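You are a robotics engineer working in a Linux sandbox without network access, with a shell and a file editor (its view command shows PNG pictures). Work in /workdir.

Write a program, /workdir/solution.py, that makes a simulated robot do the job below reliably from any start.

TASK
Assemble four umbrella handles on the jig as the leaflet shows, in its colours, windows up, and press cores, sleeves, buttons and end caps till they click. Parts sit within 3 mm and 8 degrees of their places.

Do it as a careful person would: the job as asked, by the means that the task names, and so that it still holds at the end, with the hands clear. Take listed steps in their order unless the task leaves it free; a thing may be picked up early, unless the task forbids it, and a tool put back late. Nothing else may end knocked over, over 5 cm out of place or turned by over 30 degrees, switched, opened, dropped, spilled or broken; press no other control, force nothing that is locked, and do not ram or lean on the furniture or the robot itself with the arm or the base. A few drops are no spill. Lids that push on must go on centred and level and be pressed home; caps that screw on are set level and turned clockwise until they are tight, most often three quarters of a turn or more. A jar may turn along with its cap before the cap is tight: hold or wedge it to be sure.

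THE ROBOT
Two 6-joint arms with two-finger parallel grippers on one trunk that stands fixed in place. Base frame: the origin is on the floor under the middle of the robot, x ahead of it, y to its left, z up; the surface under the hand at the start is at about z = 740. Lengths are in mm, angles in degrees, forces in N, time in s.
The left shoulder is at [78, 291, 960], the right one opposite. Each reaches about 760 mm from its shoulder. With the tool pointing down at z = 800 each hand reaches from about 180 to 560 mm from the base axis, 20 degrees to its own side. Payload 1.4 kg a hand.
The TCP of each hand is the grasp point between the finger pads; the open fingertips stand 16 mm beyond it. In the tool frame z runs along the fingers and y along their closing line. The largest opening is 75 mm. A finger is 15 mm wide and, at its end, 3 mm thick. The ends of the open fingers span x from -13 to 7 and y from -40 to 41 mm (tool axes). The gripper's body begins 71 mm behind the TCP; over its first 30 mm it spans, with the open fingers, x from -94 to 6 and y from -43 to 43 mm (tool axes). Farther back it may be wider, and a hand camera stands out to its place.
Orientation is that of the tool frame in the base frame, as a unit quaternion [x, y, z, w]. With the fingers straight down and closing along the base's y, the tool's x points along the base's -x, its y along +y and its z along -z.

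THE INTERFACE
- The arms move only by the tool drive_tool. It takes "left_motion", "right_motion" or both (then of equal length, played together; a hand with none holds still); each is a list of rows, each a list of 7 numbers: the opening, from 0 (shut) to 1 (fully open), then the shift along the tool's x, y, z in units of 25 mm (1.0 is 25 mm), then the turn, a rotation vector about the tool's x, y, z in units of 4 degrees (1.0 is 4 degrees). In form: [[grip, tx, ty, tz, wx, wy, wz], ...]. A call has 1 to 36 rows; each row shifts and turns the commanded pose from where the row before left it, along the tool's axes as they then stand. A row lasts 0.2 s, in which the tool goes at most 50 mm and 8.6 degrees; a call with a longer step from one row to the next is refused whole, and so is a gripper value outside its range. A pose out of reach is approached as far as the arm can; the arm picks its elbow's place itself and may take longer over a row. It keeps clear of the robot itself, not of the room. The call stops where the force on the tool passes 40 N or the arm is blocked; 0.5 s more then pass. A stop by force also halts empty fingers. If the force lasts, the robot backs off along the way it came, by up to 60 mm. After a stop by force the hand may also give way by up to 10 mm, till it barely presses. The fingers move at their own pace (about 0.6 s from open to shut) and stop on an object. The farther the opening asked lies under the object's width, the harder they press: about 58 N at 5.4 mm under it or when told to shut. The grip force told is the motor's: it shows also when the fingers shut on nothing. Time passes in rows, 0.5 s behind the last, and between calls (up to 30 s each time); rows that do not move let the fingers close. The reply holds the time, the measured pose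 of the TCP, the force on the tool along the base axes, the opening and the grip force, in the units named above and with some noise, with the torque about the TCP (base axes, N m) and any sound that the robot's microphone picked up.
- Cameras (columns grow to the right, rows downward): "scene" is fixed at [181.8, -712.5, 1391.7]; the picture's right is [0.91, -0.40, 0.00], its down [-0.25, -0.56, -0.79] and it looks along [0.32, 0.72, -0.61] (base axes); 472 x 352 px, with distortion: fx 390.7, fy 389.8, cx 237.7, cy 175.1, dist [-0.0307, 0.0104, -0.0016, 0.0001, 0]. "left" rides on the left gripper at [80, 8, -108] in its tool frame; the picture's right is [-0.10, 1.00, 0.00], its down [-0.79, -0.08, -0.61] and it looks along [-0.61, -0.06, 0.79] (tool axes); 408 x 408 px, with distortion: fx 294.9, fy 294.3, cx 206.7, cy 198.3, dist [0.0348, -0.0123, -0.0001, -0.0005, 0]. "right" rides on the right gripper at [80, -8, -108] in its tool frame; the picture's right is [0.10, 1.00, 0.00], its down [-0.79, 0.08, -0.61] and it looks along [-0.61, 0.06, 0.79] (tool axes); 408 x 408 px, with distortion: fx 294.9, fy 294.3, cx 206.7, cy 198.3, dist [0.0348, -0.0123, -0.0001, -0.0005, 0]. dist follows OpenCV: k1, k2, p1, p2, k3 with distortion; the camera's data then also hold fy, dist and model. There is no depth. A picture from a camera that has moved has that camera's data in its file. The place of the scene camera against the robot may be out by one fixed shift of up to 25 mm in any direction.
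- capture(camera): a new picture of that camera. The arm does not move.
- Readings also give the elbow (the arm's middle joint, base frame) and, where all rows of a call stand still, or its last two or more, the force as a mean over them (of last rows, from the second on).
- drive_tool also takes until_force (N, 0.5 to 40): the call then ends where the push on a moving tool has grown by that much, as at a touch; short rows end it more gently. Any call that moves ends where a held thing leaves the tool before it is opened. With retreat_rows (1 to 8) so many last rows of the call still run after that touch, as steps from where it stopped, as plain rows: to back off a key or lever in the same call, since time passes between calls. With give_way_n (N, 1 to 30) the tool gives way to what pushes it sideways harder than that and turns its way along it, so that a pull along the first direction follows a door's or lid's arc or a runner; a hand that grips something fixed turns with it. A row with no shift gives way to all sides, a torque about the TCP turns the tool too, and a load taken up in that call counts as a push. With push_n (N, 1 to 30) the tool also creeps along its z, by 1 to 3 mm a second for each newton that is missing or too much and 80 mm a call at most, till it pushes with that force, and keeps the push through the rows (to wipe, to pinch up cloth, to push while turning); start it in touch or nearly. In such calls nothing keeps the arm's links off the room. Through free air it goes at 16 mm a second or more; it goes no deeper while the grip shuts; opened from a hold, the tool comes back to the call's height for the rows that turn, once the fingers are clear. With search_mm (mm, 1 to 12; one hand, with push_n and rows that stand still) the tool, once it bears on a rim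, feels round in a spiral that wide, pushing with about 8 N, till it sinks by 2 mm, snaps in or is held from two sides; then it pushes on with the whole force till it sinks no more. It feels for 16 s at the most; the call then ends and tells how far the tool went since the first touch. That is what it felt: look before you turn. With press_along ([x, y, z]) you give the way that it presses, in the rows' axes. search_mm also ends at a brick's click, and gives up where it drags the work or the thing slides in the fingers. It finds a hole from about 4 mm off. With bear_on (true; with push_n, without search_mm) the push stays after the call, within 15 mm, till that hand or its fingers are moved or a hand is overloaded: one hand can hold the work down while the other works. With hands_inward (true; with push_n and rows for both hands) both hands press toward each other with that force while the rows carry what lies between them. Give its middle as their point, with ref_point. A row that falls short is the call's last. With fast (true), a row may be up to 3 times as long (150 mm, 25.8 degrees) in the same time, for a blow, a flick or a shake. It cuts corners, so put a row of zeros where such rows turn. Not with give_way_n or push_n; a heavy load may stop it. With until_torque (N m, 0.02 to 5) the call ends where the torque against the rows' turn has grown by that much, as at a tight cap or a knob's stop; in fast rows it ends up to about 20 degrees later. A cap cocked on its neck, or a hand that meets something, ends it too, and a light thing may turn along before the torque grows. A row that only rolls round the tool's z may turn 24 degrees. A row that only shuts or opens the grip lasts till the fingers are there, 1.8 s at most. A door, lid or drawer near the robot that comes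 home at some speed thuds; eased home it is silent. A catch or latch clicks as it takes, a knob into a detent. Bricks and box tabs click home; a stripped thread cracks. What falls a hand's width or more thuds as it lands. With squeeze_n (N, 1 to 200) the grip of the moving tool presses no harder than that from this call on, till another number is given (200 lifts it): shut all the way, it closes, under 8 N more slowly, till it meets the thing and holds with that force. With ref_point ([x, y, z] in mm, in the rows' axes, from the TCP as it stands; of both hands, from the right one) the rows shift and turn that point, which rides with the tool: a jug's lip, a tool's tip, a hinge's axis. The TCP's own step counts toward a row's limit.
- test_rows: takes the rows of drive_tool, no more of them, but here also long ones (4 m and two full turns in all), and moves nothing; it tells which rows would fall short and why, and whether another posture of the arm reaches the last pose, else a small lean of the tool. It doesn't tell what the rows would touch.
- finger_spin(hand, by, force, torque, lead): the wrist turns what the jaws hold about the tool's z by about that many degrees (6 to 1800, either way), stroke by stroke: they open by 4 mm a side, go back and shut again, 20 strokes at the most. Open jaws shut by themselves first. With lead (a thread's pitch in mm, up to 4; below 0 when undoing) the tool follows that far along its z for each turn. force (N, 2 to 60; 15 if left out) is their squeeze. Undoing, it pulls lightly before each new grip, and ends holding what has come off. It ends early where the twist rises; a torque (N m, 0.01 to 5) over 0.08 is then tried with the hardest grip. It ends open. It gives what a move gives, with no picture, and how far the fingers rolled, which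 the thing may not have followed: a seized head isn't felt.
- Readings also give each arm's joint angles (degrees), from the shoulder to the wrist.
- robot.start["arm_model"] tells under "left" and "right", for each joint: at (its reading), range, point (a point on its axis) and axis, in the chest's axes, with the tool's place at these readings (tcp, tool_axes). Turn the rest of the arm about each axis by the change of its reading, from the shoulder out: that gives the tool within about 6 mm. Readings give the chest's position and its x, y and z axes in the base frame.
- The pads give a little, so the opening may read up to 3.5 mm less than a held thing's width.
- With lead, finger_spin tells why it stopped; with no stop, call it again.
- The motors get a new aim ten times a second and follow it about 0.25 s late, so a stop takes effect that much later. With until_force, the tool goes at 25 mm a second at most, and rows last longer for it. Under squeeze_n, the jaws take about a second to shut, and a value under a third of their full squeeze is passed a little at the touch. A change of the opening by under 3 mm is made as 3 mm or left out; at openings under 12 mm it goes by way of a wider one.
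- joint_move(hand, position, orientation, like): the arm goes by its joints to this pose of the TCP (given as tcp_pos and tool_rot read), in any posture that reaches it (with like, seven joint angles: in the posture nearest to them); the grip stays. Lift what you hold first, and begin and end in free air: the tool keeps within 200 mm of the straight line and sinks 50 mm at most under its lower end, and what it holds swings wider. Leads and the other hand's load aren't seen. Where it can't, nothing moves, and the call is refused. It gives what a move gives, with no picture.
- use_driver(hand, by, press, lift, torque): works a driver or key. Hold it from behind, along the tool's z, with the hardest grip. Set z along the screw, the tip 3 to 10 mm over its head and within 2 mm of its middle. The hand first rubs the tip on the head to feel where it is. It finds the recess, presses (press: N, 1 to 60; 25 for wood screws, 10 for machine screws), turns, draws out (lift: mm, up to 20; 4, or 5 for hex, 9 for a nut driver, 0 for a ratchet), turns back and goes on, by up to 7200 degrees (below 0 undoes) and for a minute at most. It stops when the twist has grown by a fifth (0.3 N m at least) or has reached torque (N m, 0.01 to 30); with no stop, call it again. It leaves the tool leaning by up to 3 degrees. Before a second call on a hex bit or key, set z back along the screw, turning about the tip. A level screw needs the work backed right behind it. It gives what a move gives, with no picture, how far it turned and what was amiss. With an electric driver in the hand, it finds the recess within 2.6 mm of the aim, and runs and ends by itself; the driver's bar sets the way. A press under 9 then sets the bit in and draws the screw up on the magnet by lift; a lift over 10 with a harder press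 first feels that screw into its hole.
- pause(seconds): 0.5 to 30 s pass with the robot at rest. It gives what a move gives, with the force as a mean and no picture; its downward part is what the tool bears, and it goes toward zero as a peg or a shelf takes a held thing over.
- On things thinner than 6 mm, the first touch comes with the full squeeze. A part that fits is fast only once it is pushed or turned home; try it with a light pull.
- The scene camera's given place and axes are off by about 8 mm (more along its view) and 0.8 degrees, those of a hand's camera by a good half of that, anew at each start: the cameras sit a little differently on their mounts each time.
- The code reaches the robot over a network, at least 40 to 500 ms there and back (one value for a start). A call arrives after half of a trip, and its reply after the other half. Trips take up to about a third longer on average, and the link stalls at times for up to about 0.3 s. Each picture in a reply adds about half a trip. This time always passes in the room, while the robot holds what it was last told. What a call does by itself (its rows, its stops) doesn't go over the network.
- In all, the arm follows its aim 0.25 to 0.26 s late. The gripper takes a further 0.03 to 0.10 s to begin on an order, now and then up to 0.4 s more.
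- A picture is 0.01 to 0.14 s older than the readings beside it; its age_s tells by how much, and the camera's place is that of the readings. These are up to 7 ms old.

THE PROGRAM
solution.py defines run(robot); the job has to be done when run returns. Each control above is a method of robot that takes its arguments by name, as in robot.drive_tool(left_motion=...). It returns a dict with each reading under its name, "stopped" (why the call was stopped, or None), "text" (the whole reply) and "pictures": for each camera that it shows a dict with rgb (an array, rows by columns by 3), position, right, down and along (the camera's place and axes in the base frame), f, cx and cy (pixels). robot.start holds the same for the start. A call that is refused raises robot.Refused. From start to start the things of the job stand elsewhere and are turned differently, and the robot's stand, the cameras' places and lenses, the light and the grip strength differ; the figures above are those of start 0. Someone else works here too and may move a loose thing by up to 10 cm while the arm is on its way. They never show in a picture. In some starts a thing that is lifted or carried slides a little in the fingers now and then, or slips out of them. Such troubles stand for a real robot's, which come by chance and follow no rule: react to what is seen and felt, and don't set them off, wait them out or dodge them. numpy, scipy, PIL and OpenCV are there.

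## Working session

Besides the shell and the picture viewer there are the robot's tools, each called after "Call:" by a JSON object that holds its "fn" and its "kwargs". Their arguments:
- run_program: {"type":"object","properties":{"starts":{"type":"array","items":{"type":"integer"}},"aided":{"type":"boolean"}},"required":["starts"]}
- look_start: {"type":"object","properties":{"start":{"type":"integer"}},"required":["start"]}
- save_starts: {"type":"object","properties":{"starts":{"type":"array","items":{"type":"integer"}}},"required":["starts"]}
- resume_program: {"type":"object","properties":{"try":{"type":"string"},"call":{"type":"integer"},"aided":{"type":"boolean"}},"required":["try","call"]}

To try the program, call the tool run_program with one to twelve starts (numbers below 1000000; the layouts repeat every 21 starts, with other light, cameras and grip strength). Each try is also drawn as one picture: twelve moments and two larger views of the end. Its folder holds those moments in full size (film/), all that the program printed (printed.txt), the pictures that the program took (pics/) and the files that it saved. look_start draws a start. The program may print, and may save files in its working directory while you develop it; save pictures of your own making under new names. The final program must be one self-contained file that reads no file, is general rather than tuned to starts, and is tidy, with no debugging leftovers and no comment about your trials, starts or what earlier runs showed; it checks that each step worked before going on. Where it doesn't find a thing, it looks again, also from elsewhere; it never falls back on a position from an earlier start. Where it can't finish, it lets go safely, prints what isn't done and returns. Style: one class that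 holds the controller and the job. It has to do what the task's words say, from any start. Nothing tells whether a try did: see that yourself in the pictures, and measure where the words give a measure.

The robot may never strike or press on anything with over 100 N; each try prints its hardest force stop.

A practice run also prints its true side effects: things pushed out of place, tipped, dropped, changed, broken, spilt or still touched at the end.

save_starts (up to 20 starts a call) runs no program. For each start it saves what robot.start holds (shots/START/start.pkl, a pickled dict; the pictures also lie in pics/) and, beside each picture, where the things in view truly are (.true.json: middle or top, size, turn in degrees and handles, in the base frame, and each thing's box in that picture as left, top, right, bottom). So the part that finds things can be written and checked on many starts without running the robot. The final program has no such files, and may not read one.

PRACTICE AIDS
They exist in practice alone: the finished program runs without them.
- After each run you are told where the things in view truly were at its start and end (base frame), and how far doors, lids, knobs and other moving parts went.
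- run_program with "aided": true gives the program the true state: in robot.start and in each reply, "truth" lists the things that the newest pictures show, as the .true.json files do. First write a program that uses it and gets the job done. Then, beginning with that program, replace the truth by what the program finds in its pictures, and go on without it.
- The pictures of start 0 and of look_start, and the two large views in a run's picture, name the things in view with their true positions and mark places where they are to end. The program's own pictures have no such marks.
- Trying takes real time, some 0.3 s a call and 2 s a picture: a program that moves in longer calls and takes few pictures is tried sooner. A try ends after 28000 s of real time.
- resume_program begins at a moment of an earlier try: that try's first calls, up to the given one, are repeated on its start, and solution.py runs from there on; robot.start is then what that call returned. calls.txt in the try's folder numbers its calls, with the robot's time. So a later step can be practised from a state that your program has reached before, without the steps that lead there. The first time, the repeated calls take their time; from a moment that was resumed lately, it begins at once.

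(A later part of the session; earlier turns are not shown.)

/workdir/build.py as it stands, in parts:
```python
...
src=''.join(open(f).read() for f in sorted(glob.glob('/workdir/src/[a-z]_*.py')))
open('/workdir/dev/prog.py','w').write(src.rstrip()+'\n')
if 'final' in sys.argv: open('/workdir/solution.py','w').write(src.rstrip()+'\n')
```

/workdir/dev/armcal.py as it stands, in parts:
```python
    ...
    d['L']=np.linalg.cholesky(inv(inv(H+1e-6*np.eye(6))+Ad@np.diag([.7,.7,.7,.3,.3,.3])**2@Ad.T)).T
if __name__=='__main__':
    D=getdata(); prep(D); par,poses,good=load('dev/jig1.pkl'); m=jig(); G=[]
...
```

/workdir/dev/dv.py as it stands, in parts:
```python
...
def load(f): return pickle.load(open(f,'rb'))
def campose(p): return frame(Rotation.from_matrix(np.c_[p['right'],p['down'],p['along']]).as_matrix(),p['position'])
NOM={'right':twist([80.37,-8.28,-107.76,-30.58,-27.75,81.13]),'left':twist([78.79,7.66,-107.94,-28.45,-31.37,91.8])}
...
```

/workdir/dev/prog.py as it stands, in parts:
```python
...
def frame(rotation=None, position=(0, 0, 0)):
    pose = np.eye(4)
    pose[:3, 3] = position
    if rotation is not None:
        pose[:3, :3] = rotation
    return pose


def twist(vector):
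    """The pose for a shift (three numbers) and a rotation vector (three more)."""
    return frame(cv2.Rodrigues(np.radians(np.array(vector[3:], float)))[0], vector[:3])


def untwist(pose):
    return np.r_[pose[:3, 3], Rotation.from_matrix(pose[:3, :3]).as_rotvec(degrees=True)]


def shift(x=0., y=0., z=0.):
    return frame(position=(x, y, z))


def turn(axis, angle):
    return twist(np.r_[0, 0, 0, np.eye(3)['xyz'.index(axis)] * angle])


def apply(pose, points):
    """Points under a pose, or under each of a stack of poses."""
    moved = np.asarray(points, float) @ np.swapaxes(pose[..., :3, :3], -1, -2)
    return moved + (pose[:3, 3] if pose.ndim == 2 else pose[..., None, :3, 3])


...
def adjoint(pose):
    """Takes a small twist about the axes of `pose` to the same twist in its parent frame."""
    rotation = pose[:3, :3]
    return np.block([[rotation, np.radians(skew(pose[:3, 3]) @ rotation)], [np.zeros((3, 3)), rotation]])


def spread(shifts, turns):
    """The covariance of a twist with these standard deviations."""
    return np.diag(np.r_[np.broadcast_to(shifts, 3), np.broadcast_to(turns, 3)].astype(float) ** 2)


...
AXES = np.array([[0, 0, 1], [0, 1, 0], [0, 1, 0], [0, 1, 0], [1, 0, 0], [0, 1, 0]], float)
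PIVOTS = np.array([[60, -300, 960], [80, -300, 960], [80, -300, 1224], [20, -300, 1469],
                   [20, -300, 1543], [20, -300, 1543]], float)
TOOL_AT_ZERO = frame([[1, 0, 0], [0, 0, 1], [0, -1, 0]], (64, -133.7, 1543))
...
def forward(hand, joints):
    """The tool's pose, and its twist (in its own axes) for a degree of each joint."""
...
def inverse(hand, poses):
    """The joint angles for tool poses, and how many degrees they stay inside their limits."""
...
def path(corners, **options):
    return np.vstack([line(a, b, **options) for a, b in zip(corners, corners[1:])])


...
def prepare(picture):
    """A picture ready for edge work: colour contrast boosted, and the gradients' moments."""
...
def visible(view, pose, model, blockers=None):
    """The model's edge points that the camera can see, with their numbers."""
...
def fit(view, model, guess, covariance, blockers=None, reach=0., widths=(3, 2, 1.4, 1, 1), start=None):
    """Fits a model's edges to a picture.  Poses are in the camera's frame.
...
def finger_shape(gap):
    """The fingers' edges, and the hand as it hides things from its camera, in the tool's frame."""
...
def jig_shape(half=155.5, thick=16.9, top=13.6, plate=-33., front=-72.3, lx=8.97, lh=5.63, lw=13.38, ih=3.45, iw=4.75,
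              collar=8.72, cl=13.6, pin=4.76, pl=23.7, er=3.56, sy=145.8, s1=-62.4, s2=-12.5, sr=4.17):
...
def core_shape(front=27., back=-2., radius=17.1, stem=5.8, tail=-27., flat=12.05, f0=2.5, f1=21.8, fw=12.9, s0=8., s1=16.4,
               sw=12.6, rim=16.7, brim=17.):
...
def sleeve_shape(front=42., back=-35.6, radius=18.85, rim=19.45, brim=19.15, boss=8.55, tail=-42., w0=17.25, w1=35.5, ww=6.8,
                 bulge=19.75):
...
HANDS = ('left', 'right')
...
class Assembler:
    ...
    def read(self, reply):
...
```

View /workdir/tmp/a.png

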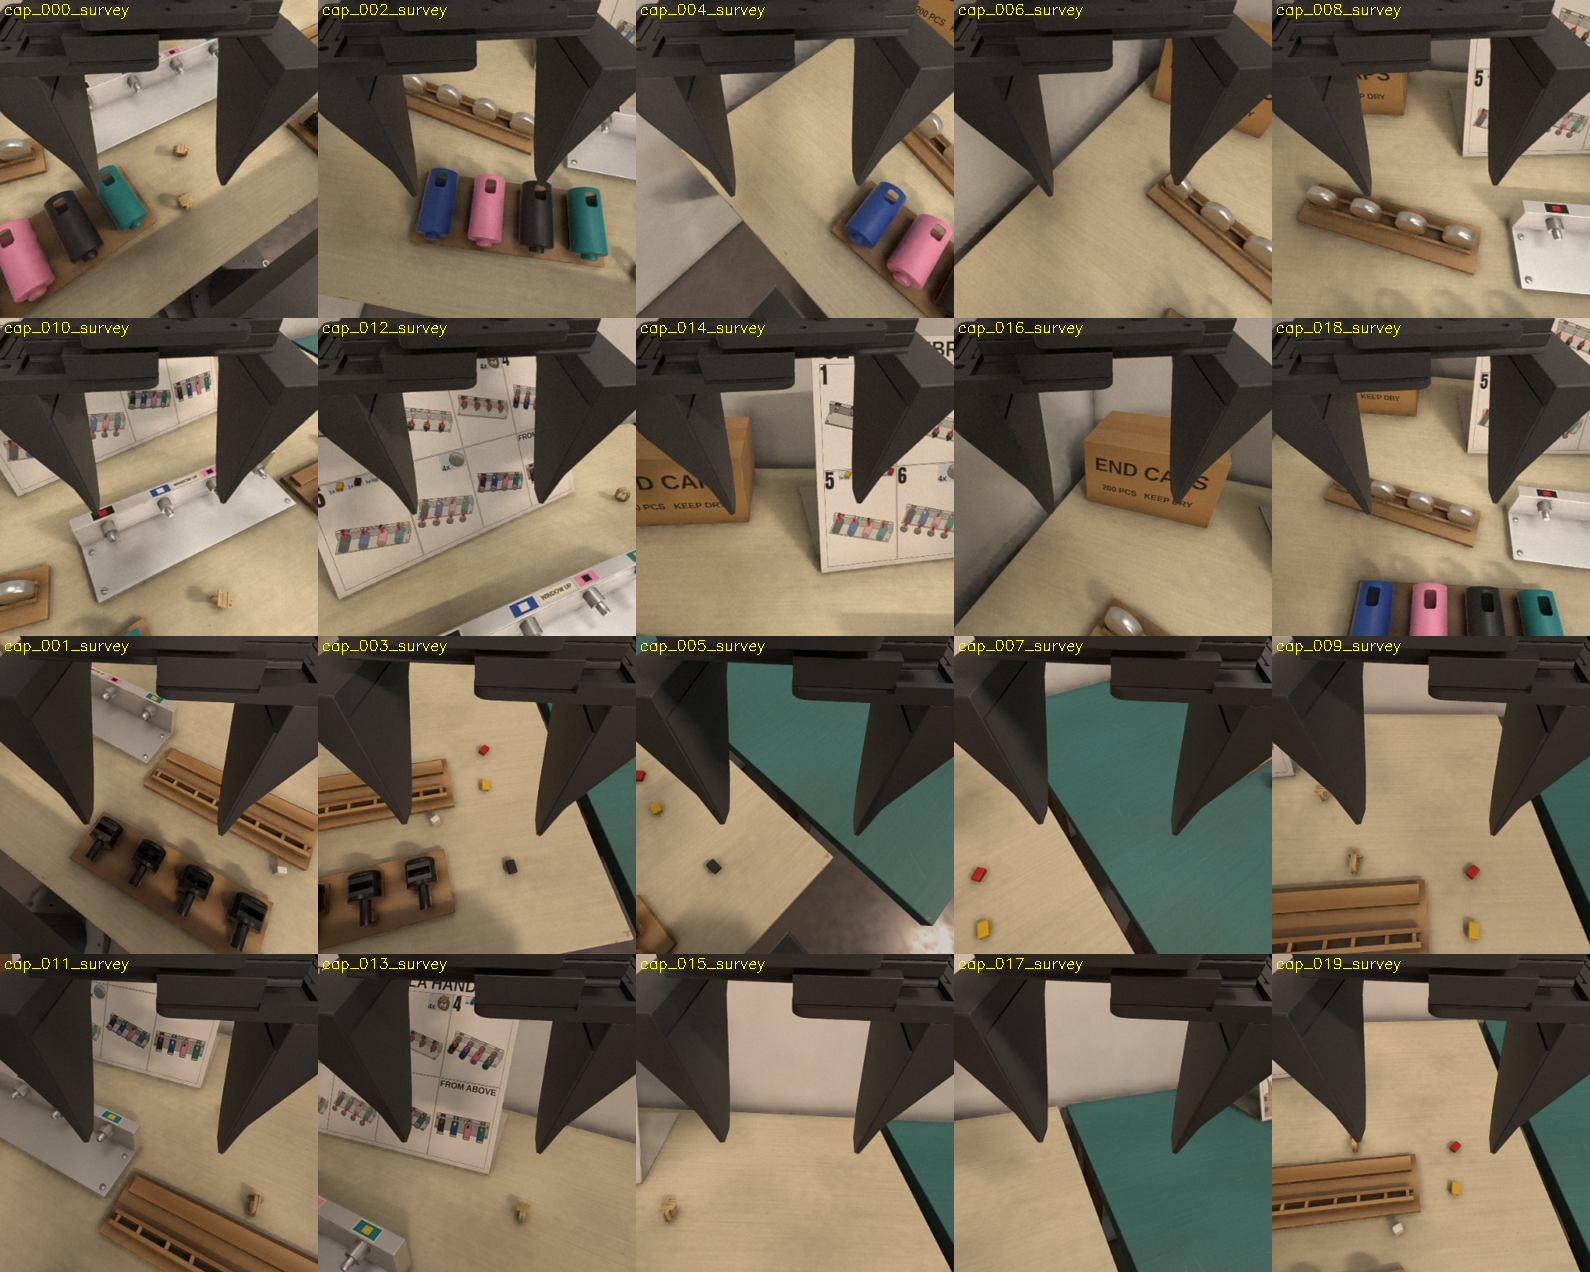

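```bash
cd /workdir; cat > dev/cal2.py <<'E'
import sys;sys.path.insert(0,'/workdir/dev')
from dv import *
JIG=jig_shape(); CORE=core_shape(); SLV=sleeve_shape()
def alltruth(D):
    T=[]
    for d in D:
        for t in d['truth'] or []:
            if not any(t['name']==o['name'] and norm(np.subtract(t['centre'],o['centre']))<4 for o in T): T.append(t)
    return T
def handeye(views,h):
    m=finger_shape(74.9); T0=NOM[h]; cov=spread(5,.5)
    best=max((fit(v,m,T0i,cov,reach=22,start=shift(z=dz)@T0i) for v in views[:3] for dz in(-8,-3,3,8) for T0i in[inv(T0)]),key=lambda r:r.quality)
    T=best.pose
    for it in range(2):
        H=np.zeros((6,6));g=np.zeros(6);Q=[]
        for v in views:
            r=fit(v,m,T,spread(3,1),widths=(1.4,1)); H+=r.information;g+=r.information@untwist(inv(T)@r.pose);Q.append(r.quality)
        H*=4/len(views); g*=4/len(views); A=adjoint(inv(T)); P=inv(A@spread([2.7,2.7,4.8],.3)@A.T)
        T=T@twist(np.linalg.solve(H+P,g+P@untwist(inv(T)@inv(T0))))
    return T,np.mean(Q)
def getrun(s,run='011'):
    D=[dict(load(f),f=f) for f in sorted(glob.glob(f'/workdir/runs/{run}_start{s}/cap*'))]
    L=load(f'/workdir/runs/{run}_start{s}/log.pkl')
    for d in D: d['v']=prepare(d['pic']); d['q']=inverse(d['h'],campose(d['pic'])@inv(NOM[d['h']]))[0]
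    C={}
    for h in HANDS:
        C[h],Q=handeye([d['v'] for d in D if d['h']==h][:10],h)
        bl=finger_shape(74.9).planes@inv(C[h])
        for d in D:
            if d['h']==h: d['v'].blockers=bl; d['C']=C[h]; d['hist']=np.array([l[h][1] for l in L[:d['li']]]+[d['q']])
    return D,C
if __name__=='__main__':
  out=[]
  for s in (2,4,7,9,12,15,17,19):
    D,C=getrun(s); tr=alltruth(D)
    for h in HANDS:
        # state: joint offsets(6), tool twist(6), jig(6)
        x=np.zeros(18); P=np.diag(np.r_[[2.]*6,1,1,1,.7,.7,.7,40,60,1,.1,.1,5])**2; J0=shift(520,70,783)
        def pred(d,O=None):
            T,J=forward(h,d['q']+x[:6]); W=d['C']@inv(T@twist(x[6:12])); O_=J0@twist(x[12:]) if O is None else O
            G=W@O_; A=-adjoint(inv(G)@d['C']); H=np.c_[A@J,A,np.eye(6)*(O is None)]
            return G,H,A@spread(1.5,.3)@A.T+np.outer(A@J[:,0],A@J[:,0])*.3**2
        def update(G,H,N,r):
            global x,P
            R=inv(r.information+1e-4*np.eye(6))+N; K=P@H.T@inv(H@P@H.T+R); x=x+K@untwist(inv(G)@r.pose); P=P-K@H@P
        Dh=[d for d in D if d['h']==h]; d=[d for d in Dh if 'jig' in d['f']][1]
        G,H,N=pred(d); cov=H@P@H.T+N
        r=max((fit(d['v'],JIG,G,cov,reach=36,widths=(5,4,3,2,1.4,1),start=G@twist([dx,dy,dz,0,0,a])) for dx in(-30,0,30) for dy in(-50,0,50) for dz in (-12,12) for a in(-4,4)),key=lambda r:r.quality*r.support**.3)
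        q0=r.quality; update(G,H,N,r); got={}
        for it in range(2):
          for i,d in enumerate(Dh):
            obs=[('jig',None,JIG)]+[(t['name'],shift(*t['centre'])@turn('z',t['yaw']+180),CORE if 'core' in t['name'] else SLV) for t in tr if t['name'].split()[-1] in('core','sleeve')]
            for k,(nm,O,m) in enumerate(obs):
                if (i,k) in got: continue
                G,H,N=pred(d,O)
                if (O is not None and not 60<G[2,3]<330) or len(visible(d['v'],G,m)[0])<(200 if O is None else 60): continue
                r=fit(d['v'],m,G,(H@P@H.T+N)*3+spread(1,.5),reach=14)
                if r.quality>(.62 if O is None else .68):
                    update(G,H,N+(0 if O is None else spread(1.,1)),r); got[i,k]=1
                    out.append(dict(s=s,h=h,q=d['q'],c=d['c'],hist=d['hist'],C=d['C'],O=O,T=r.pose,I=r.information,f=d['f'],name=nm,Q=r.quality))
        print(s,h[0],'%.2f'%q0,sum(k==0 for i,k in got),len(got),x[:6],x[6:12],untwist(J0@twist(x[12:]))[[0,1,2,5]],untwist(NOM[h].T*0+inv(NOM[h])@inv(C[h]))[:3])
  pickle.dump(out,open('/workdir/dev/obs.pkl','wb'))
E
time python dev/cal2.py
```

```text
2 l 0.68 10 22 [ 0.89  3.56 -3.8   5.24 -1.54 -0.11] [-2.84 -0.56 -2.77 -1.23 -0.09  0.22] [511.16 104.23 784.76  -0.85] [-0.95 -2.53  1.89]
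2 r 0.80 5 30 [-0.01  0.47 -1.12  0.98 -0.14 -2.59] [ 0.37 -0.63 -2.53  0.14 -0.97 -0.08] [521.01 112.68 786.26  -0.18] [-3.02  1.71  6.21]
4 l 0.74 8 24 [-1.06  0.49 -0.01 -0.48 -2.34  0.43] [-1.05  0.57 -3.13 -0.47 -1.01 -0.27] [523.46  26.24 784.23   0.55] [ 2.63 -1.29  3.38]
4 r 0.75 9 24 [ 0.05  1.47 -2.23  1.99  0.72  2.38] [-0.42 -0.29 -2.98 -0.02 -1.07  0.4 ] [520.74  17.85 785.98  -0.44] [ 0.96 -3.93 -1.71]
7 l 0.36 0 14 [ 0.81  0.54 -0.69  0.9   2.14 -5.97] [ 0.61  0.69  0.5   0.57 -0.55  0.47] [539.01   9.35 785.75  -3.42] [ 0.97 -3.57 -4.88]
7 r 0.59 1 13 [-2.41  1.75 -3.15  4.3  -0.52 -2.49] [ 1.18 -0.96 -1.88  0.7   0.14  0.06] [480.05 107.66 784.64  -1.72] [ 1.68 -0.24 -6.07]
9 l 0.50 8 23 [-1.29  2.39 -2.14  2.77 -2.2   0.23] [-1.22  0.42 -2.4   0.12 -0.79 -0.18] [472.23  71.53 783.35   0.85] [ 2.96 -1.98  1.8 ]
9 r 0.55 2 10 [-0.87  0.12 -0.98  0.61  0.28 -1.25] [ 1.04 -1.19 -1.07 -0.74 -0.45  0.29] [481.78  62.57 785.19  -2.17] [-1.44  0.97 10.99]
12 l 0.74 8 23 [ 0.03  2.52 -2.51  3.27 -1.2   0.73] [-1.99 -0.   -2.5  -0.57 -0.11 -0.09] [513.18  14.28 783.9   -0.65] [ 0.38 -0.97  8.53]
12 r 0.80 9 27 [-1.    0.64 -0.95  1.12 -1.7   0.1 ] [-0.15 -0.72 -3.06 -0.08 -0.68  0.28] [522.24  14.21 786.44  -0.5 ] [2.34 1.81 8.48]
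15 l 0.73 14 25 [ 0.01  1.02 -0.86  0.51  0.13  2.12] [-1.37  0.05 -2.55 -0.24 -0.45 -0.28] [522.36 120.36 784.21   0.14] [ 3.81 -1.38 -4.89]
15 r 0.82 6 26 [-0.54  1.66 -2.19  2.37 -1.14 -2.52] [-1.31 -0.62 -2.96  0.34 -0.91 -0.07] [520.74 113.77 786.18  -0.48] [ 4.27 -4.19 -3.19]
17 l 0.77 9 24 [-0.27  1.69 -1.98  1.69 -0.97  2.27] [-0.85  0.55 -2.3  -0.02 -0.38 -0.49] [519.48  20.43 784.62  -0.06] [ 1.98 -6.74 -9.75]
17 r 0.75 9 24 [-1.32  3.58 -5.17  6.23 -2.6   0.54] [-2.77  0.02 -2.21  0.24 -0.28  0.06] [517.15  24.79 785.71  -0.12] [4.49 4.08 5.27]
19 l 0.80 14 24 [ 0.48 -0.65  0.74 -1.66  1.17 -3.25] [ 0.01 -0.17 -1.16  0.01 -0.65  0.46] [522.58 126.11 783.75   0.1 ] [2.45 4.22 2.27]
19 r 0.74 6 23 [-0.05  0.98 -1.84  2.01  1.03  1.88] [-0.52 -0.73 -2.43 -0.02 -0.56  0.5 ] [521.28 112.14 786.19  -0.55] [ 5.32 -8.13  3.79]
real	0m48.628s
user	0m46.249s
sys	0m2.095s
```

```bash
cd /workdir; cat > dev/cal3.py <<'E'
import sys;sys.path.insert(0,'/workdir/dev')
from dv import *
O=load('/workdir/dev/obs.pkl')
def grav(h,q):
    pose=np.eye(4);A=[];P=[]
    for ax,pv,a in zip(AXES,PIVOTS,q):
        A.append(pose[:3,:3]@ax);P.append(apply(pose,pv));R=cv2.Rodrigues(ax*np.radians(a))[0];pose=pose@frame(R,pv-R@pv)
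    T=pose@TOOL_AT_ZERO
    ms=[(1,1.4,P[1]+.65*(P[2]-P[1])),(2,1.0,P[2]+.6*(P[3]-P[2])),(3,.45,(P[3]+P[4])/2),(4,.4,P[5]),(5,.7,apply(T,[-36,0,-90]))]
    return np.array([sum(-9.81*m*np.cross(A[j],c-P[j])[2]/1000 for l,m,c in ms if l>=j) for j in range(6)])
for o in O:
    o['g']=grav(o['h'],o['q']); st=np.zeros(6)
    for dq in np.diff(o['hist'],axis=0): st=np.clip(st+dq/.35,-1,1)
    o['st']=st
S=sorted({o['s'] for o in O if o['s']!=7}); O=[o for o in O if o['s'] in S]
def solve(pri,show=True):
    """pri: name -> (scope, sds)"""
    idx={}; sd=[]
    def key(n,o): return (n,)+{'g':(),'s':(o['s'],),'a':(o['s'],o['h']),'h':(o['h'],)}[pri[n][0]]
    for o in O:
        for n in pri:
            k=key(n,o)
            if k not in idx: idx[k]=slice(len(sd),len(sd)+len(pri[n][1])); sd+=list(pri[n][1])
    sd=np.array(sd,float); x=np.zeros(len(sd))
    for it in range(4):
        Hs=np.diag(sd**-2); g=-x/sd**2; E=[]; chi=0
        for o in O:
            v=lambda n,k=6:x[idx[key(n,o)]] if n in pri else np.zeros(k)
            T,J=forward(o['h'],o['q']+v('off')+v('bl')*o['st']+(v('gc')+v('gca'))*o['g']+v('sc')*(o['q']-[15,40,70,55,90,0])/100)
            T=T@twist(v('tool')+v('toolg')); B=shift(60,300 if o['h']=='left' else -300,920); Tb=B@twist(v('base'))@inv(B)@T
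            kind=o['name'].split()[-1]; Ob=shift(520,70,783)@twist(v('jig')+v('jigg')) if kind=='jig' else o['O']@twist(v(kind))
            G=o['C']@inv(Tb)@Ob; ki=['jig','core','sleeve'].index(kind); tr=G[:3,3].copy()
            G[:3,3]*=1+v('scale',3)[ki]/100; A=-adjoint(inv(G)@o['C'])
            Jn=dict(off=A@J,bl=A@J*o['st'],gc=A@J*o['g'],gca=A@J*o['g'],sc=A@J*(o['q']-[15,40,70,55,90,0])/100,tool=A,toolg=A,base=-adjoint(inv(Ob)@B),scale=np.outer(np.r_[G[:3,:3].T@tr/100,0,0,0],np.eye(3)[ki]))
            for n in('jig','jigg'): Jn[n]=np.eye(6)*(kind=='jig')
            for n in('core','sleeve'): Jn[n]=np.eye(6)*(kind==n)
            H=np.zeros((6,len(x)))
            for n in pri: H[:,idx[key(n,o)]]=Jn[n]
            N=A@spread(.7,.15)@A.T+np.outer(A@J[:,0],A@J[:,0])*.15**2+(0 if kind=='jig' else spread(.4,.6)); W=inv(inv(o['I']+1e-4*np.eye(6))+N); r=untwist(inv(G)@o['T'])
            m=r@W@r; w=1/(1+m/25) if it else 1; Hs+=w*H.T@W@H; g+=w*H.T@W@r; chi+=25*np.log1p(m/25)
            E.append(np.r_[ki,Tb[:3,:3]@(inv(o['C'])@o['T']-inv(o['C'])@G)[:3,3],untwist(inv(G)@o['T'])[3:]])
        x+=np.linalg.solve(Hs,g)
    E=np.array(E); ev=chi+(x**2/sd**2).sum()+np.linalg.slogdet(Hs*np.outer(sd,sd))[1]
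    print('==',list(pri),'chi/n %.2f evidence %.0f'%(chi/len(O),ev)); 
    for k in range(3): print('   res',np.median(np.abs(E[E[:,0]==k,1:]),0)*1.48,end='')
    print()
    for k,i in idx.items():
        if show is True and len(k)==1 or (show and show is not True and k[0] in show): print('   ',k,x[i])
    return x,idx
base=dict(off=('a',[2]*6),jig=('s',[40,60,.01,.01,.01,3]),jigg=('g',[.01,.01,5,.01,.01,.01]),scale=('g',[3,3,3]),core=('g',[3,.01,1,.01,1,.01]),sleeve=('g',[3,.01,1,.01,1,.01]),tool=('a',[.5,.5,.5,.3,.3,.3]),toolg=('h',[2,2,3,1,1,1]))
if __name__=='__main__':
    solve(base)
    b2={**base,'bl':('g',[.5]*6)}; solve(b2,['bl'])
    solve({**b2,'gc':('g',[1]*6)},['gc','toolg','scale'])
    solve({**b2,'gca':('a',[.01,.1,.1,.3,.3,.3])},False)
    solve({**b2,'base':('a',[2,2,2,.4,.4,.4])},False)
    solve({**b2,'sc':('a',[1]*6)},False)
    solve({**b2,'tool':('a',[1.5,1.5,1.5,1,1,1])},False)
E
time python dev/cal3.py
```

```text
== ['off', 'jig', 'jigg', 'scale', 'core', 'sleeve', 'tool', 'toolg'] chi/n 7.74 evidence 3638
   res [1.73 2.23 1.18 0.19 0.33 0.28]   res [1.13 1.54 1.17 0.39 0.28 0.35]   res [1.84 2.91 2.1  0.62 0.36 0.33]
    ('jigg',) [-0.    0.   -2.22 -0.    0.    0.  ]
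    ('scale',) [-2.35  2.34 -0.12]
    ('core',) [-4.86  0.    1.63 -0.    0.7   0.  ]
    ('sleeve',) [-5.71 -0.   -0.49 -0.    0.58  0.  ]
== ['off', 'jig', 'jigg', 'scale', 'core', 'sleeve', 'tool', 'toolg', 'bl'] chi/n 7.22 evidence 3506
   res [1.55 1.98 0.74 0.17 0.29 0.27]   res [1.08 1.41 1.26 0.42 0.24 0.35]   res [1.78 2.97 1.67 0.65 0.4  0.33]
    ('bl',) [-0.01 -0.17 -0.11 -0.08 -0.05  0.01]
== ['off', 'jig', 'jigg', 'scale', 'core', 'sleeve', 'tool', 'toolg', 'bl', 'gc'] chi/n 7.03 evidence 3461
   res [1.52 1.98 0.66 0.16 0.27 0.28]   res [1.11 1.52 1.19 0.36 0.28 0.35]   res [1.94 2.9  1.65 0.65 0.41 0.33]
    ('scale',) [-2.54  2.46  0.08]
    ('toolg', 'left') [-2.03 -0.55 -1.73  0.19 -0.55 -0.28]
    ('gc',) [ 0.    0.08 -0.12  0.51  0.17  0.04]
    ('toolg', 'right') [-1.13 -0.77 -2.2  -0.35 -0.42  0.22]
== ['off', 'jig', 'jigg', 'scale', 'core', 'sleeve', 'tool', 'toolg', 'bl', 'gca'] chi/n 6.72 evidence 3417
   res [1.4  1.85 0.56 0.18 0.28 0.28]   res [1.05 1.44 1.29 0.41 0.34 0.36]   res [1.7  2.86 1.57 0.55 0.39 0.31]
== ['off', 'jig', 'jigg', 'scale', 'core', 'sleeve', 'tool', 'toolg', 'bl', 'base'] chi/n 2.71 evidence 2283
   res [1.   1.43 0.5  0.15 0.2  0.18]   res [0.88 0.82 1.19 0.36 0.31 0.3 ]   res [0.88 0.85 1.63 0.56 0.34 0.4 ]
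== ['off', 'jig', 'jigg', 'scale', 'core', 'sleeve', 'tool', 'toolg', 'bl', 'sc'] chi/n 4.23 evidence 2722
   res [1.   1.33 0.58 0.15 0.27 0.24]   res [0.92 0.84 1.15 0.35 0.29 0.34]   res [1.22 1.26 1.58 0.64 0.36 0.56]
== ['off', 'jig', 'jigg', 'scale', 'core', 'sleeve', 'tool', 'toolg', 'bl'] chi/n 6.83 evidence 3419
   res [1.44 1.87 0.75 0.16 0.29 0.27]   res [1.04 1.46 1.27 0.42 0.28 0.37]   res [1.67 2.44 1.67 0.65 0.39 0.35]
real	0m12.941s
user	0m12.817s
sys	0m0.088s
```

```bash
cd /workdir; cat > tmp/c4.py <<'E'
import sys;sys.path.insert(0,'dev')
from cal3 import *
b2={**base,'bl':('g',[.5]*6),'base':('a',[4,4,4,1,1,1])}
solve(b2,['base','off','scale','core','sleeve','jigg','toolg','bl','jig'])
solve({**b2,'gc':('g',[1]*6)},['gc'])
solve({**b2,'gca':('a',[.01,.1,.1,.3,.3,.3])},False)
solve({**b2,'sc':('a',[1]*6)},False)
solve({**b2,'tool':('a',[1.5,1.5,1.5,1,1,1])},False)
solve({**b2,'bl':('a',[.3]*6)},['bl'])
E
time python tmp/c4.py
```

```text
== ['off', 'jig', 'jigg', 'scale', 'core', 'sleeve', 'tool', 'toolg', 'bl', 'base'] chi/n 2.58 evidence 2190
   res [0.95 1.35 0.52 0.15 0.17 0.17]   res [0.92 0.77 1.21 0.33 0.31 0.31]   res [0.8  0.66 1.63 0.57 0.33 0.42]
    ('off', 2, 'left') [ 0.2   1.56  0.13  4.6  -0.2  -0.39]
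    ('jig', 2) [ 0.74 49.15  0.    0.    0.   -0.03]
    ('jigg',) [-0.   -0.   -3.01  0.   -0.   -0.  ]
    ('scale',) [-2.74  2.44  0.23]
    ('core',) [-4.53 -0.    0.62 -0.    0.65  0.  ]
    ('sleeve',) [-3.61  0.    0.14 -0.    0.55 -0.  ]
    ('toolg', 'left') [-0.38 -0.18 -5.59  0.1  -0.3  -0.31]
    ('bl',) [-0.02 -0.16 -0.1  -0.06  0.03 -0.  ]
    ('base', 2, 'left') [17.79  1.07 -3.9   0.1  -0.76 -0.01]
    ('off', 2, 'right') [ 0.37  1.34 -0.45 -0.41  0.33 -2.64]
    ('toolg', 'right') [-0.76  0.24 -5.64 -0.13 -0.34  0.07]
    ('base', 2, 'right') [-3.86 -0.54 -1.62  0.3  -0.32 -0.03]
    ('off', 4, 'left') [-0.57  0.83  0.69 -1.69 -2.27  0.3 ]
    ('jig', 4) [  1.28 -49.83  -0.     0.    -0.    -0.01]
    ('base', 4, 'left') [-4.81  1.5   0.24  0.22 -0.43  0.13]
    ('off', 4, 'right') [ 0.12  1.18  0.36 -0.73  0.65  2.34]
    ('base', 4, 'right') [-2.14 -0.31  1.01 -0.07 -0.32 -0.09]
    ('off', 9, 'left') [-0.41  1.83 -0.1   2.3  -1.66  0.42]
    ('jig', 9) [-49.53  -0.16   0.    -0.     0.     0.03]
    ('base', 9, 'left') [ 7.75  2.93 -2.63 -0.29 -0.71  0.02]
    ('off', 9, 'right') [ 0.15  2.11 -0.36 -0.31  1.34 -0.48]
    ('base', 9, 'right') [-3.06 -1.74 -0.66  1.14 -0.58 -0.03]
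    ('off', 12, 'left') [-0.49  1.12  0.74  2.54 -0.37  0.61]
    ('jig', 12) [  0.88 -49.81   0.     0.     0.     0.08]
    ('base', 12, 'left') [12.54 -1.85 -1.03 -0.39 -0.43  0.08]
    ('off', 12, 'right') [-0.23  0.71 -0.44  0.3  -1.54  0.57]
    ('base', 12, 'right') [-1.44 -3.99 -2.93 -0.04  0.04  0.08]
    ('off', 15, 'left') [ 0.19  1.33  0.23 -0.59  0.17  2.16]
    ('jig', 15) [ 0.6  50.57 -0.    0.   -0.   -0.06]
    ('base', 15, 'left') [-2.32  3.66  1.46  0.06 -0.43 -0.08]
    ('off', 15, 'right') [-0.    1.61 -0.31  0.71 -0.74 -2.41]
    ('base', 15, 'right') [ 1.54 -1.4  -1.68  0.07 -0.47  0.1 ]
    ('off', 17, 'left') [-0.21  0.96 -0.16  0.79 -0.76  2.54]
    ('jig', 17) [  0.64 -49.3    0.     0.     0.     0.03]
    ('base', 17, 'left') [ 2.08  2.87 -0.06  0.03  0.05 -0.05]
    ('off', 17, 'right') [-0.72  0.86 -0.17  4.06 -2.31  0.81]
    ('base', 17, 'right') [14.12 -2.82 -1.75 -0.24  0.2  -0.14]
    ('off', 19, 'left') [ 0.28  1.11 -0.41 -2.45  1.38 -4.27]
    ('jig', 19) [ 0.61 49.28 -0.   -0.   -0.   -0.2 ]
    ('base', 19, 'left') [-12.85  -3.12   0.73  -0.32  -0.23  -0.17]
    ('off', 19, 'right') [ 0.26  1.18 -0.29  0.05  1.43  2.27]
    ('base', 19, 'right') [-2.29 -1.22  2.52  0.19  0.34  0.1 ]
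== ['off', 'jig', 'jigg', 'scale', 'core', 'sleeve', 'tool', 'toolg', 'bl', 'base', 'gc'] chi/n 2.34 evidence 2126
   res [0.76 1.16 0.44 0.14 0.2  0.18]   res [0.79 0.8  0.9  0.35 0.31 0.3 ]   res [0.72 0.67 1.56 0.51 0.4  0.4 ]
    ('gc',) [ 0.    0.07 -0.12  0.71  0.02  0.02]
== ['off', 'jig', 'jigg', 'scale', 'core', 'sleeve', 'tool', 'toolg', 'bl', 'base', 'gca'] chi/n 2.34 evidence 2185
   res [0.8  1.17 0.42 0.14 0.18 0.17]   res [0.86 0.8  1.05 0.33 0.28 0.29]   res [0.73 0.65 1.59 0.52 0.34 0.4 ]
== ['off', 'jig', 'jigg', 'scale', 'core', 'sleeve', 'tool', 'toolg', 'bl', 'base', 'sc'] chi/n 2.30 evidence 2242
   res [0.83 1.11 0.52 0.12 0.2  0.18]   res [0.78 0.73 1.02 0.33 0.28 0.25]   res [0.68 0.57 1.48 0.52 0.37 0.35]
== ['off', 'jig', 'jigg', 'scale', 'core', 'sleeve', 'tool', 'toolg', 'bl', 'base'] chi/n 2.53 evidence 2248
   res [1.   1.38 0.49 0.14 0.17 0.17]   res [0.87 0.78 1.15 0.33 0.31 0.3 ]   res [0.78 0.63 1.64 0.59 0.34 0.42]
== ['off', 'jig', 'jigg', 'scale', 'core', 'sleeve', 'tool', 'toolg', 'bl', 'base'] chi/n 2.40 evidence 2380
   res [0.99 1.37 0.48 0.15 0.18 0.18]   res [0.81 0.71 1.05 0.32 0.29 0.29]   res [0.7  0.71 1.58 0.59 0.33 0.42]
    ('bl', 2, 'left') [-0.04 -0.16 -0.11 -0.15  0.01  0.1 ]
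    ('bl', 2, 'right') [-0.04 -0.11 -0.11 -0.01  0.04  0.03]
    ('bl', 4, 'left') [-0.01 -0.28 -0.14 -0.11  0.06 -0.05]
    ('bl', 4, 'right') [ 0.07 -0.18 -0.11 -0.09 -0.02 -0.09]
    ('bl', 9, 'left') [-0.08 -0.22 -0.17 -0.06 -0.05 -0.07]
    ('bl', 9, 'right') [-0.12 -0.21 -0.21 -0.01  0.29  0.14]
    ('bl', 12, 'left') [-0.03 -0.15 -0.03 -0.09  0.05  0.09]
    ('bl', 12, 'right') [-0.03 -0.12 -0.09  0.02 -0.01 -0.03]
    ('bl', 15, 'left') [ 0.02 -0.15 -0.06 -0.1   0.   -0.02]
    ('bl', 15, 'right') [-0.04 -0.15 -0.07  0.02  0.08 -0.04]
    ('bl', 17, 'left') [-0.03 -0.17 -0.1  -0.05  0.01  0.08]
    ('bl', 17, 'right') [ 0.01 -0.18 -0.12 -0.05 -0.03 -0.03]
    ('bl', 19, 'left') [ 0.01 -0.15 -0.04 -0.12  0.09  0.02]
    ('bl', 19, 'right') [ 0.01 -0.14 -0.1  -0.03  0.01 -0.05]
real	0m12.325s
user	0m12.248s
sys	0m0.068s
```

```bash
cd /workdir; cat > tmp/c4.py <<'E'
import sys;sys.path.insert(0,'dev')
from cal3 import *
b2={**base,'bl':('g',[.5]*6),'gc':('g',[1]*6),'toolg':('g',[4,4,6,1,1,1])}
solve({**b2,'tool':('a',[6,6,3,3,3,3])},['tool','off','toolg','gc'])
solve({**b2,'tool':('a',[6,6,3,3,3,3]),'base':('a',[6,4,4,.5,.5,.01])},['gc'])
solve({**b2,'base':('a',[8,4,4,.5,.5,.01])},['gc'])
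solve({**b2,'base':('a',[8,4,4,.01,.01,.01])},['gc','toolg','core','sleeve','scale','jigg'])
E
time python tmp/c4.py
```

```text
== ['off', 'jig', 'jigg', 'scale', 'core', 'sleeve', 'tool', 'toolg', 'bl', 'gc'] chi/n 6.60 evidence 3448
   res [1.34 1.78 0.71 0.17 0.24 0.24]   res [0.94 1.59 1.13 0.41 0.33 0.37]   res [1.75 2.42 1.85 0.67 0.4  0.36]
    ('off', 2, 'left') [-1.09  1.44 -0.9   4.92 -0.94 -0.01]
    ('tool', 2, 'left') [-6.07 -6.08 -0.9  -0.55 -0.18  1.2 ]
    ('toolg',) [-1.47 -0.96 -1.73 -0.02 -0.31 -0.04]
    ('gc',) [ 0.    0.08 -0.12  0.51  0.26  0.04]
    ('off', 2, 'right') [ 0.92 -0.95  1.07 -0.01  0.08 -0.92]
    ('tool', 2, 'right') [ 0.78 -3.59  0.62 -0.16 -0.54 -1.39]
    ('off', 4, 'left') [-0.32 -1.52  2.37 -0.99 -1.69  0.24]
    ('tool', 4, 'left') [ 0.34  1.14 -0.53  0.14 -0.65 -0.77]
    ('off', 4, 'right') [ 0.27 -0.55  1.27 -0.25  1.02  0.97]
    ('tool', 4, 'right') [ 0.95  2.88 -2.08 -0.22 -0.25  1.64]
    ('off', 9, 'left') [-0.78  0.53  0.03  2.54 -1.48  0.14]
    ('tool', 9, 'left') [-0.58  0.92 -0.22  0.65 -0.38 -0.5 ]
    ('off', 9, 'right') [ 0.84 -0.99  1.12  0.21  1.27 -0.03]
    ('tool', 9, 'right') [ 1.69 -1.8   1.03 -0.57 -0.91  0.28]
    ('off', 12, 'left') [-1.31 -0.13  0.62  2.76 -1.05  0.29]
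    ('tool', 12, 'left') [-4.17 -3.53  0.95 -0.27  0.09  0.03]
    ('off', 12, 'right') [ 0.11 -0.69  0.97  0.06 -1.21  0.15]
    ('tool', 12, 'right') [ 1.75 -1.81 -0.3  -0.44  0.03  0.69]
    ('off', 15, 'left') [ 0.27 -0.86  1.34  0.06  0.57  0.68]
    ('tool', 15, 'left') [ 0.68  1.81 -0.48  0.19 -0.22 -1.88]
    ('off', 15, 'right') [ 0.03  0.    0.31  1.15 -0.52 -0.73]
    ('tool', 15, 'right') [-1.26 -0.28  0.16 -0.17 -0.21 -1.6 ]
    ('off', 17, 'left') [-0.42 -0.24  0.57  0.93 -0.56  0.74]
    ('tool', 17, 'left') [ 1.21  1.36 -0.84  0.52 -0.07 -1.93]
    ('off', 17, 'right') [-1.59  1.35 -1.36  4.41 -2.56  0.19]
    ('tool', 17, 'right') [-4.82  1.85 -0.85  0.01  0.19  0.08]
    ('off', 19, 'left') [ 1.48 -2.79  2.9  -2.15  2.4  -1.09]
    ('tool', 19, 'left') [ 3.16  2.87  2.62  1.09 -0.18  1.9 ]
    ('off', 19, 'right') [ 0.77 -0.53  0.41  0.43  1.84  1.02]
    ('tool', 19, 'right') [ 3.02  2.11  0.39 -0.41  0.49  1.89]
== ['off', 'jig', 'jigg', 'scale', 'core', 'sleeve', 'tool', 'toolg', 'bl', 'gc', 'base'] chi/n 2.29 evidence 2259
   res [0.81 1.2  0.42 0.14 0.18 0.18]   res [0.81 0.81 0.94 0.36 0.3  0.29]   res [0.68 0.57 1.64 0.51 0.41 0.38]
    ('gc',) [ 0.    0.07 -0.11  0.65 -0.04  0.02]
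== ['off', 'jig', 'jigg', 'scale', 'core', 'sleeve', 'tool', 'toolg', 'bl', 'gc', 'base'] chi/n 2.35 evidence 2067
   res [0.78 1.15 0.43 0.14 0.22 0.18]   res [0.81 0.79 0.95 0.36 0.3  0.3 ]   res [0.69 0.62 1.58 0.51 0.43 0.4 ]
    ('gc',) [ 0.    0.07 -0.11  0.63 -0.05  0.02]
== ['off', 'jig', 'jigg', 'scale', 'core', 'sleeve', 'tool', 'toolg', 'bl', 'gc', 'base'] chi/n 2.63 evidence 2093
   res [0.81 1.2  0.45 0.16 0.2  0.18]   res [0.81 0.78 1.16 0.41 0.27 0.27]   res [0.74 0.62 1.66 0.68 0.42 0.38]
    ('jigg',) [-0.    0.   -3.49  0.    0.01 -0.  ]
    ('scale',) [-2.77  2.55  0.32]
    ('core',) [-2.79 -0.    0.28 -0.    0.21  0.  ]
    ('sleeve',) [-1.91  0.    0.12  0.    0.34 -0.  ]
    ('toolg',) [ 0.08 -0.04 -2.25 -0.02 -0.29 -0.11]
    ('gc',) [ 0.    0.07 -0.1   0.51 -0.19  0.02]
real	0m8.059s
user	0m7.998s
sys	0m0.044s
```

```bash
cd /workdir; python - <<'E'
s=open('dev/cal3.py').read()
s=s.replace("    o['st']=st\n","    o['st']=st; o['dev']=o['c']-o['q']; o['cl']=np.clip(o['dev']/.3,-1,1); o['gs']=np.clip((o['g']-np.radians(o['dev'])*STIFFNESS)/.1,-1,1)\n")
s=s.replace("+v('bl')*o['st']","+v('bl')*o['st']+v('fl')*o['dev']+v('cl')*o['cl']+v('gs')*o['gs']").replace("bl=A@J*o['st'],","bl=A@J*o['st'],fl=A@J*o['dev'],cl=A@J*o['cl'],gs=A@J*o['gs'],")
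s=s.replace("A@J[:,0])*.15**2","A@J[:,0])*.1**2")
open('dev/cal3.py','w').write(s)
E
cat > tmp/c4.py <<'E'
import sys;sys.path.insert(0,'dev')
from cal3 import *
b2={**base,'gc':('g',[1]*6),'toolg':('g',[4,4,6,1,1,1]),'base':('a',[8,4,4,.3,.3,.01])}
solve({**b2,'bl':('g',[.5]*6)},['bl'])
solve({**b2,'fl':('g',[.5]*6)},['fl','gc'])
solve({**b2,'fl':('g',[.5]*6),'cl':('g',[.5]*6)},['fl','cl','gc'])
solve({**b2,'fl':('g',[.5]*6),'gs':('g',[.5]*6)},True)
solve({**b2,'fl':('g',[.5]*6),'gs':('a',[.3]*6)},['gs'])
E
time python tmp/c4.py
```

```text
== ['off', 'jig', 'jigg', 'scale', 'core', 'sleeve', 'tool', 'toolg', 'gc', 'base', 'bl'] chi/n 2.55 evidence 2132
   res [0.75 1.01 0.45 0.15 0.2  0.16]   res [0.81 0.79 1.02 0.4  0.31 0.3 ]   res [0.71 0.63 1.73 0.55 0.44 0.4 ]
    ('bl',) [-0.01 -0.15 -0.06 -0.06  0.01 -0.  ]
== ['off', 'jig', 'jigg', 'scale', 'core', 'sleeve', 'tool', 'toolg', 'gc', 'base', 'fl'] chi/n 2.32 evidence 2057
   res [0.6  0.76 0.4  0.14 0.22 0.14]   res [0.66 0.68 0.94 0.43 0.31 0.29]   res [0.79 0.74 1.74 0.49 0.39 0.36]
    ('gc',) [ 0.    0.07 -0.07  0.55 -0.96  0.04]
    ('fl',) [-0.35 -0.1  -0.05 -0.08 -0.15 -0.13]
== ['off', 'jig', 'jigg', 'scale', 'core', 'sleeve', 'tool', 'toolg', 'gc', 'base', 'fl', 'cl'] chi/n 2.28 evidence 2078
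   res [0.65 0.66 0.38 0.14 0.21 0.14]   res [0.66 0.65 0.97 0.43 0.31 0.28]   res [0.76 0.78 1.72 0.48 0.4  0.37]
    ('gc',) [ 0.    0.07 -0.08  0.51 -0.87  0.03]
    ('fl',) [-0.07 -0.04 -0.05 -0.1  -0.1  -0.19]
    ('cl',) [-0.11 -0.08 -0.    0.01 -0.03  0.04]
== ['off', 'jig', 'jigg', 'scale', 'core', 'sleeve', 'tool', 'toolg', 'gc', 'base', 'fl', 'gs'] chi/n 2.31 evidence 2073
   res [0.62 0.69 0.39 0.13 0.21 0.13]   res [0.66 0.69 0.98 0.43 0.3  0.28]   res [0.8  0.7  1.7  0.49 0.39 0.37]
    ('jigg',) [-0.    0.   -3.13  0.    0.   -0.  ]
    ('scale',) [-2.74  2.55  0.29]
    ('core',) [-3.12 -0.    0.59 -0.    0.19  0.  ]
    ('sleeve',) [-1.98  0.   -0.07 -0.    0.22 -0.  ]
    ('toolg',) [ 0.52 -0.01 -2.3  -0.07 -0.18 -0.11]
    ('gc',) [ 0.    0.08 -0.08  0.49 -1.    0.03]
    ('fl',) [-0.25 -0.1  -0.05 -0.07 -0.23 -0.22]
    ('gs',) [ 0.03 -0.11  0.29  0.03 -0.06 -0.07]
== ['off', 'jig', 'jigg', 'scale', 'core', 'sleeve', 'tool', 'toolg', 'gc', 'base', 'fl', 'gs'] chi/n 2.20 evidence 2180
   res [0.66 0.61 0.41 0.12 0.21 0.11]   res [0.62 0.53 1.02 0.44 0.28 0.24]   res [0.72 0.68 1.71 0.49 0.39 0.37]
    ('gs', 2, 'left') [ 0.01  0.    0.02  0.04 -0.02 -0.07]
    ('gs', 2, 'right') [-0.05 -0.01  0.01  0.01 -0.07 -0.03]
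    ('gs', 4, 'left') [ 0.04 -0.01  0.02  0.07 -0.09  0.  ]
    ('gs', 4, 'right') [ 0.03 -0.01  0.02  0.08  0.    0.06]
    ('gs', 9, 'left') [-0.04  0.01  0.01  0.   -0.09 -0.12]
    ('gs', 9, 'right') [ 0.23 -0.    0.    0.04  0.03  0.11]
    ('gs', 12, 'left') [ 0.02 -0.01  0.03  0.01  0.01 -0.07]
    ('gs', 12, 'right') [ 0.01 -0.01  0.    0.03  0.08 -0.02]
    ('gs', 15, 'left') [ 0.07 -0.    0.02  0.02 -0.09 -0.09]
    ('gs', 15, 'right') [ 0.2  -0.    0.01  0.02 -0.13 -0.09]
    ('gs', 17, 'left') [-0.03 -0.    0.01  0.01 -0.06 -0.21]
    ('gs', 17, 'right') [ 0.05 -0.    0.01 -0.02 -0.04  0.  ]
    ('gs', 19, 'left') [ 0.09 -0.01  0.01  0.03 -0.02  0.01]
    ('gs', 19, 'right') [ 0.13 -0.    0.01  0.02 -0.04  0.02]
real	0m10.150s
user	0m10.014s
sys	0m0.088s
```

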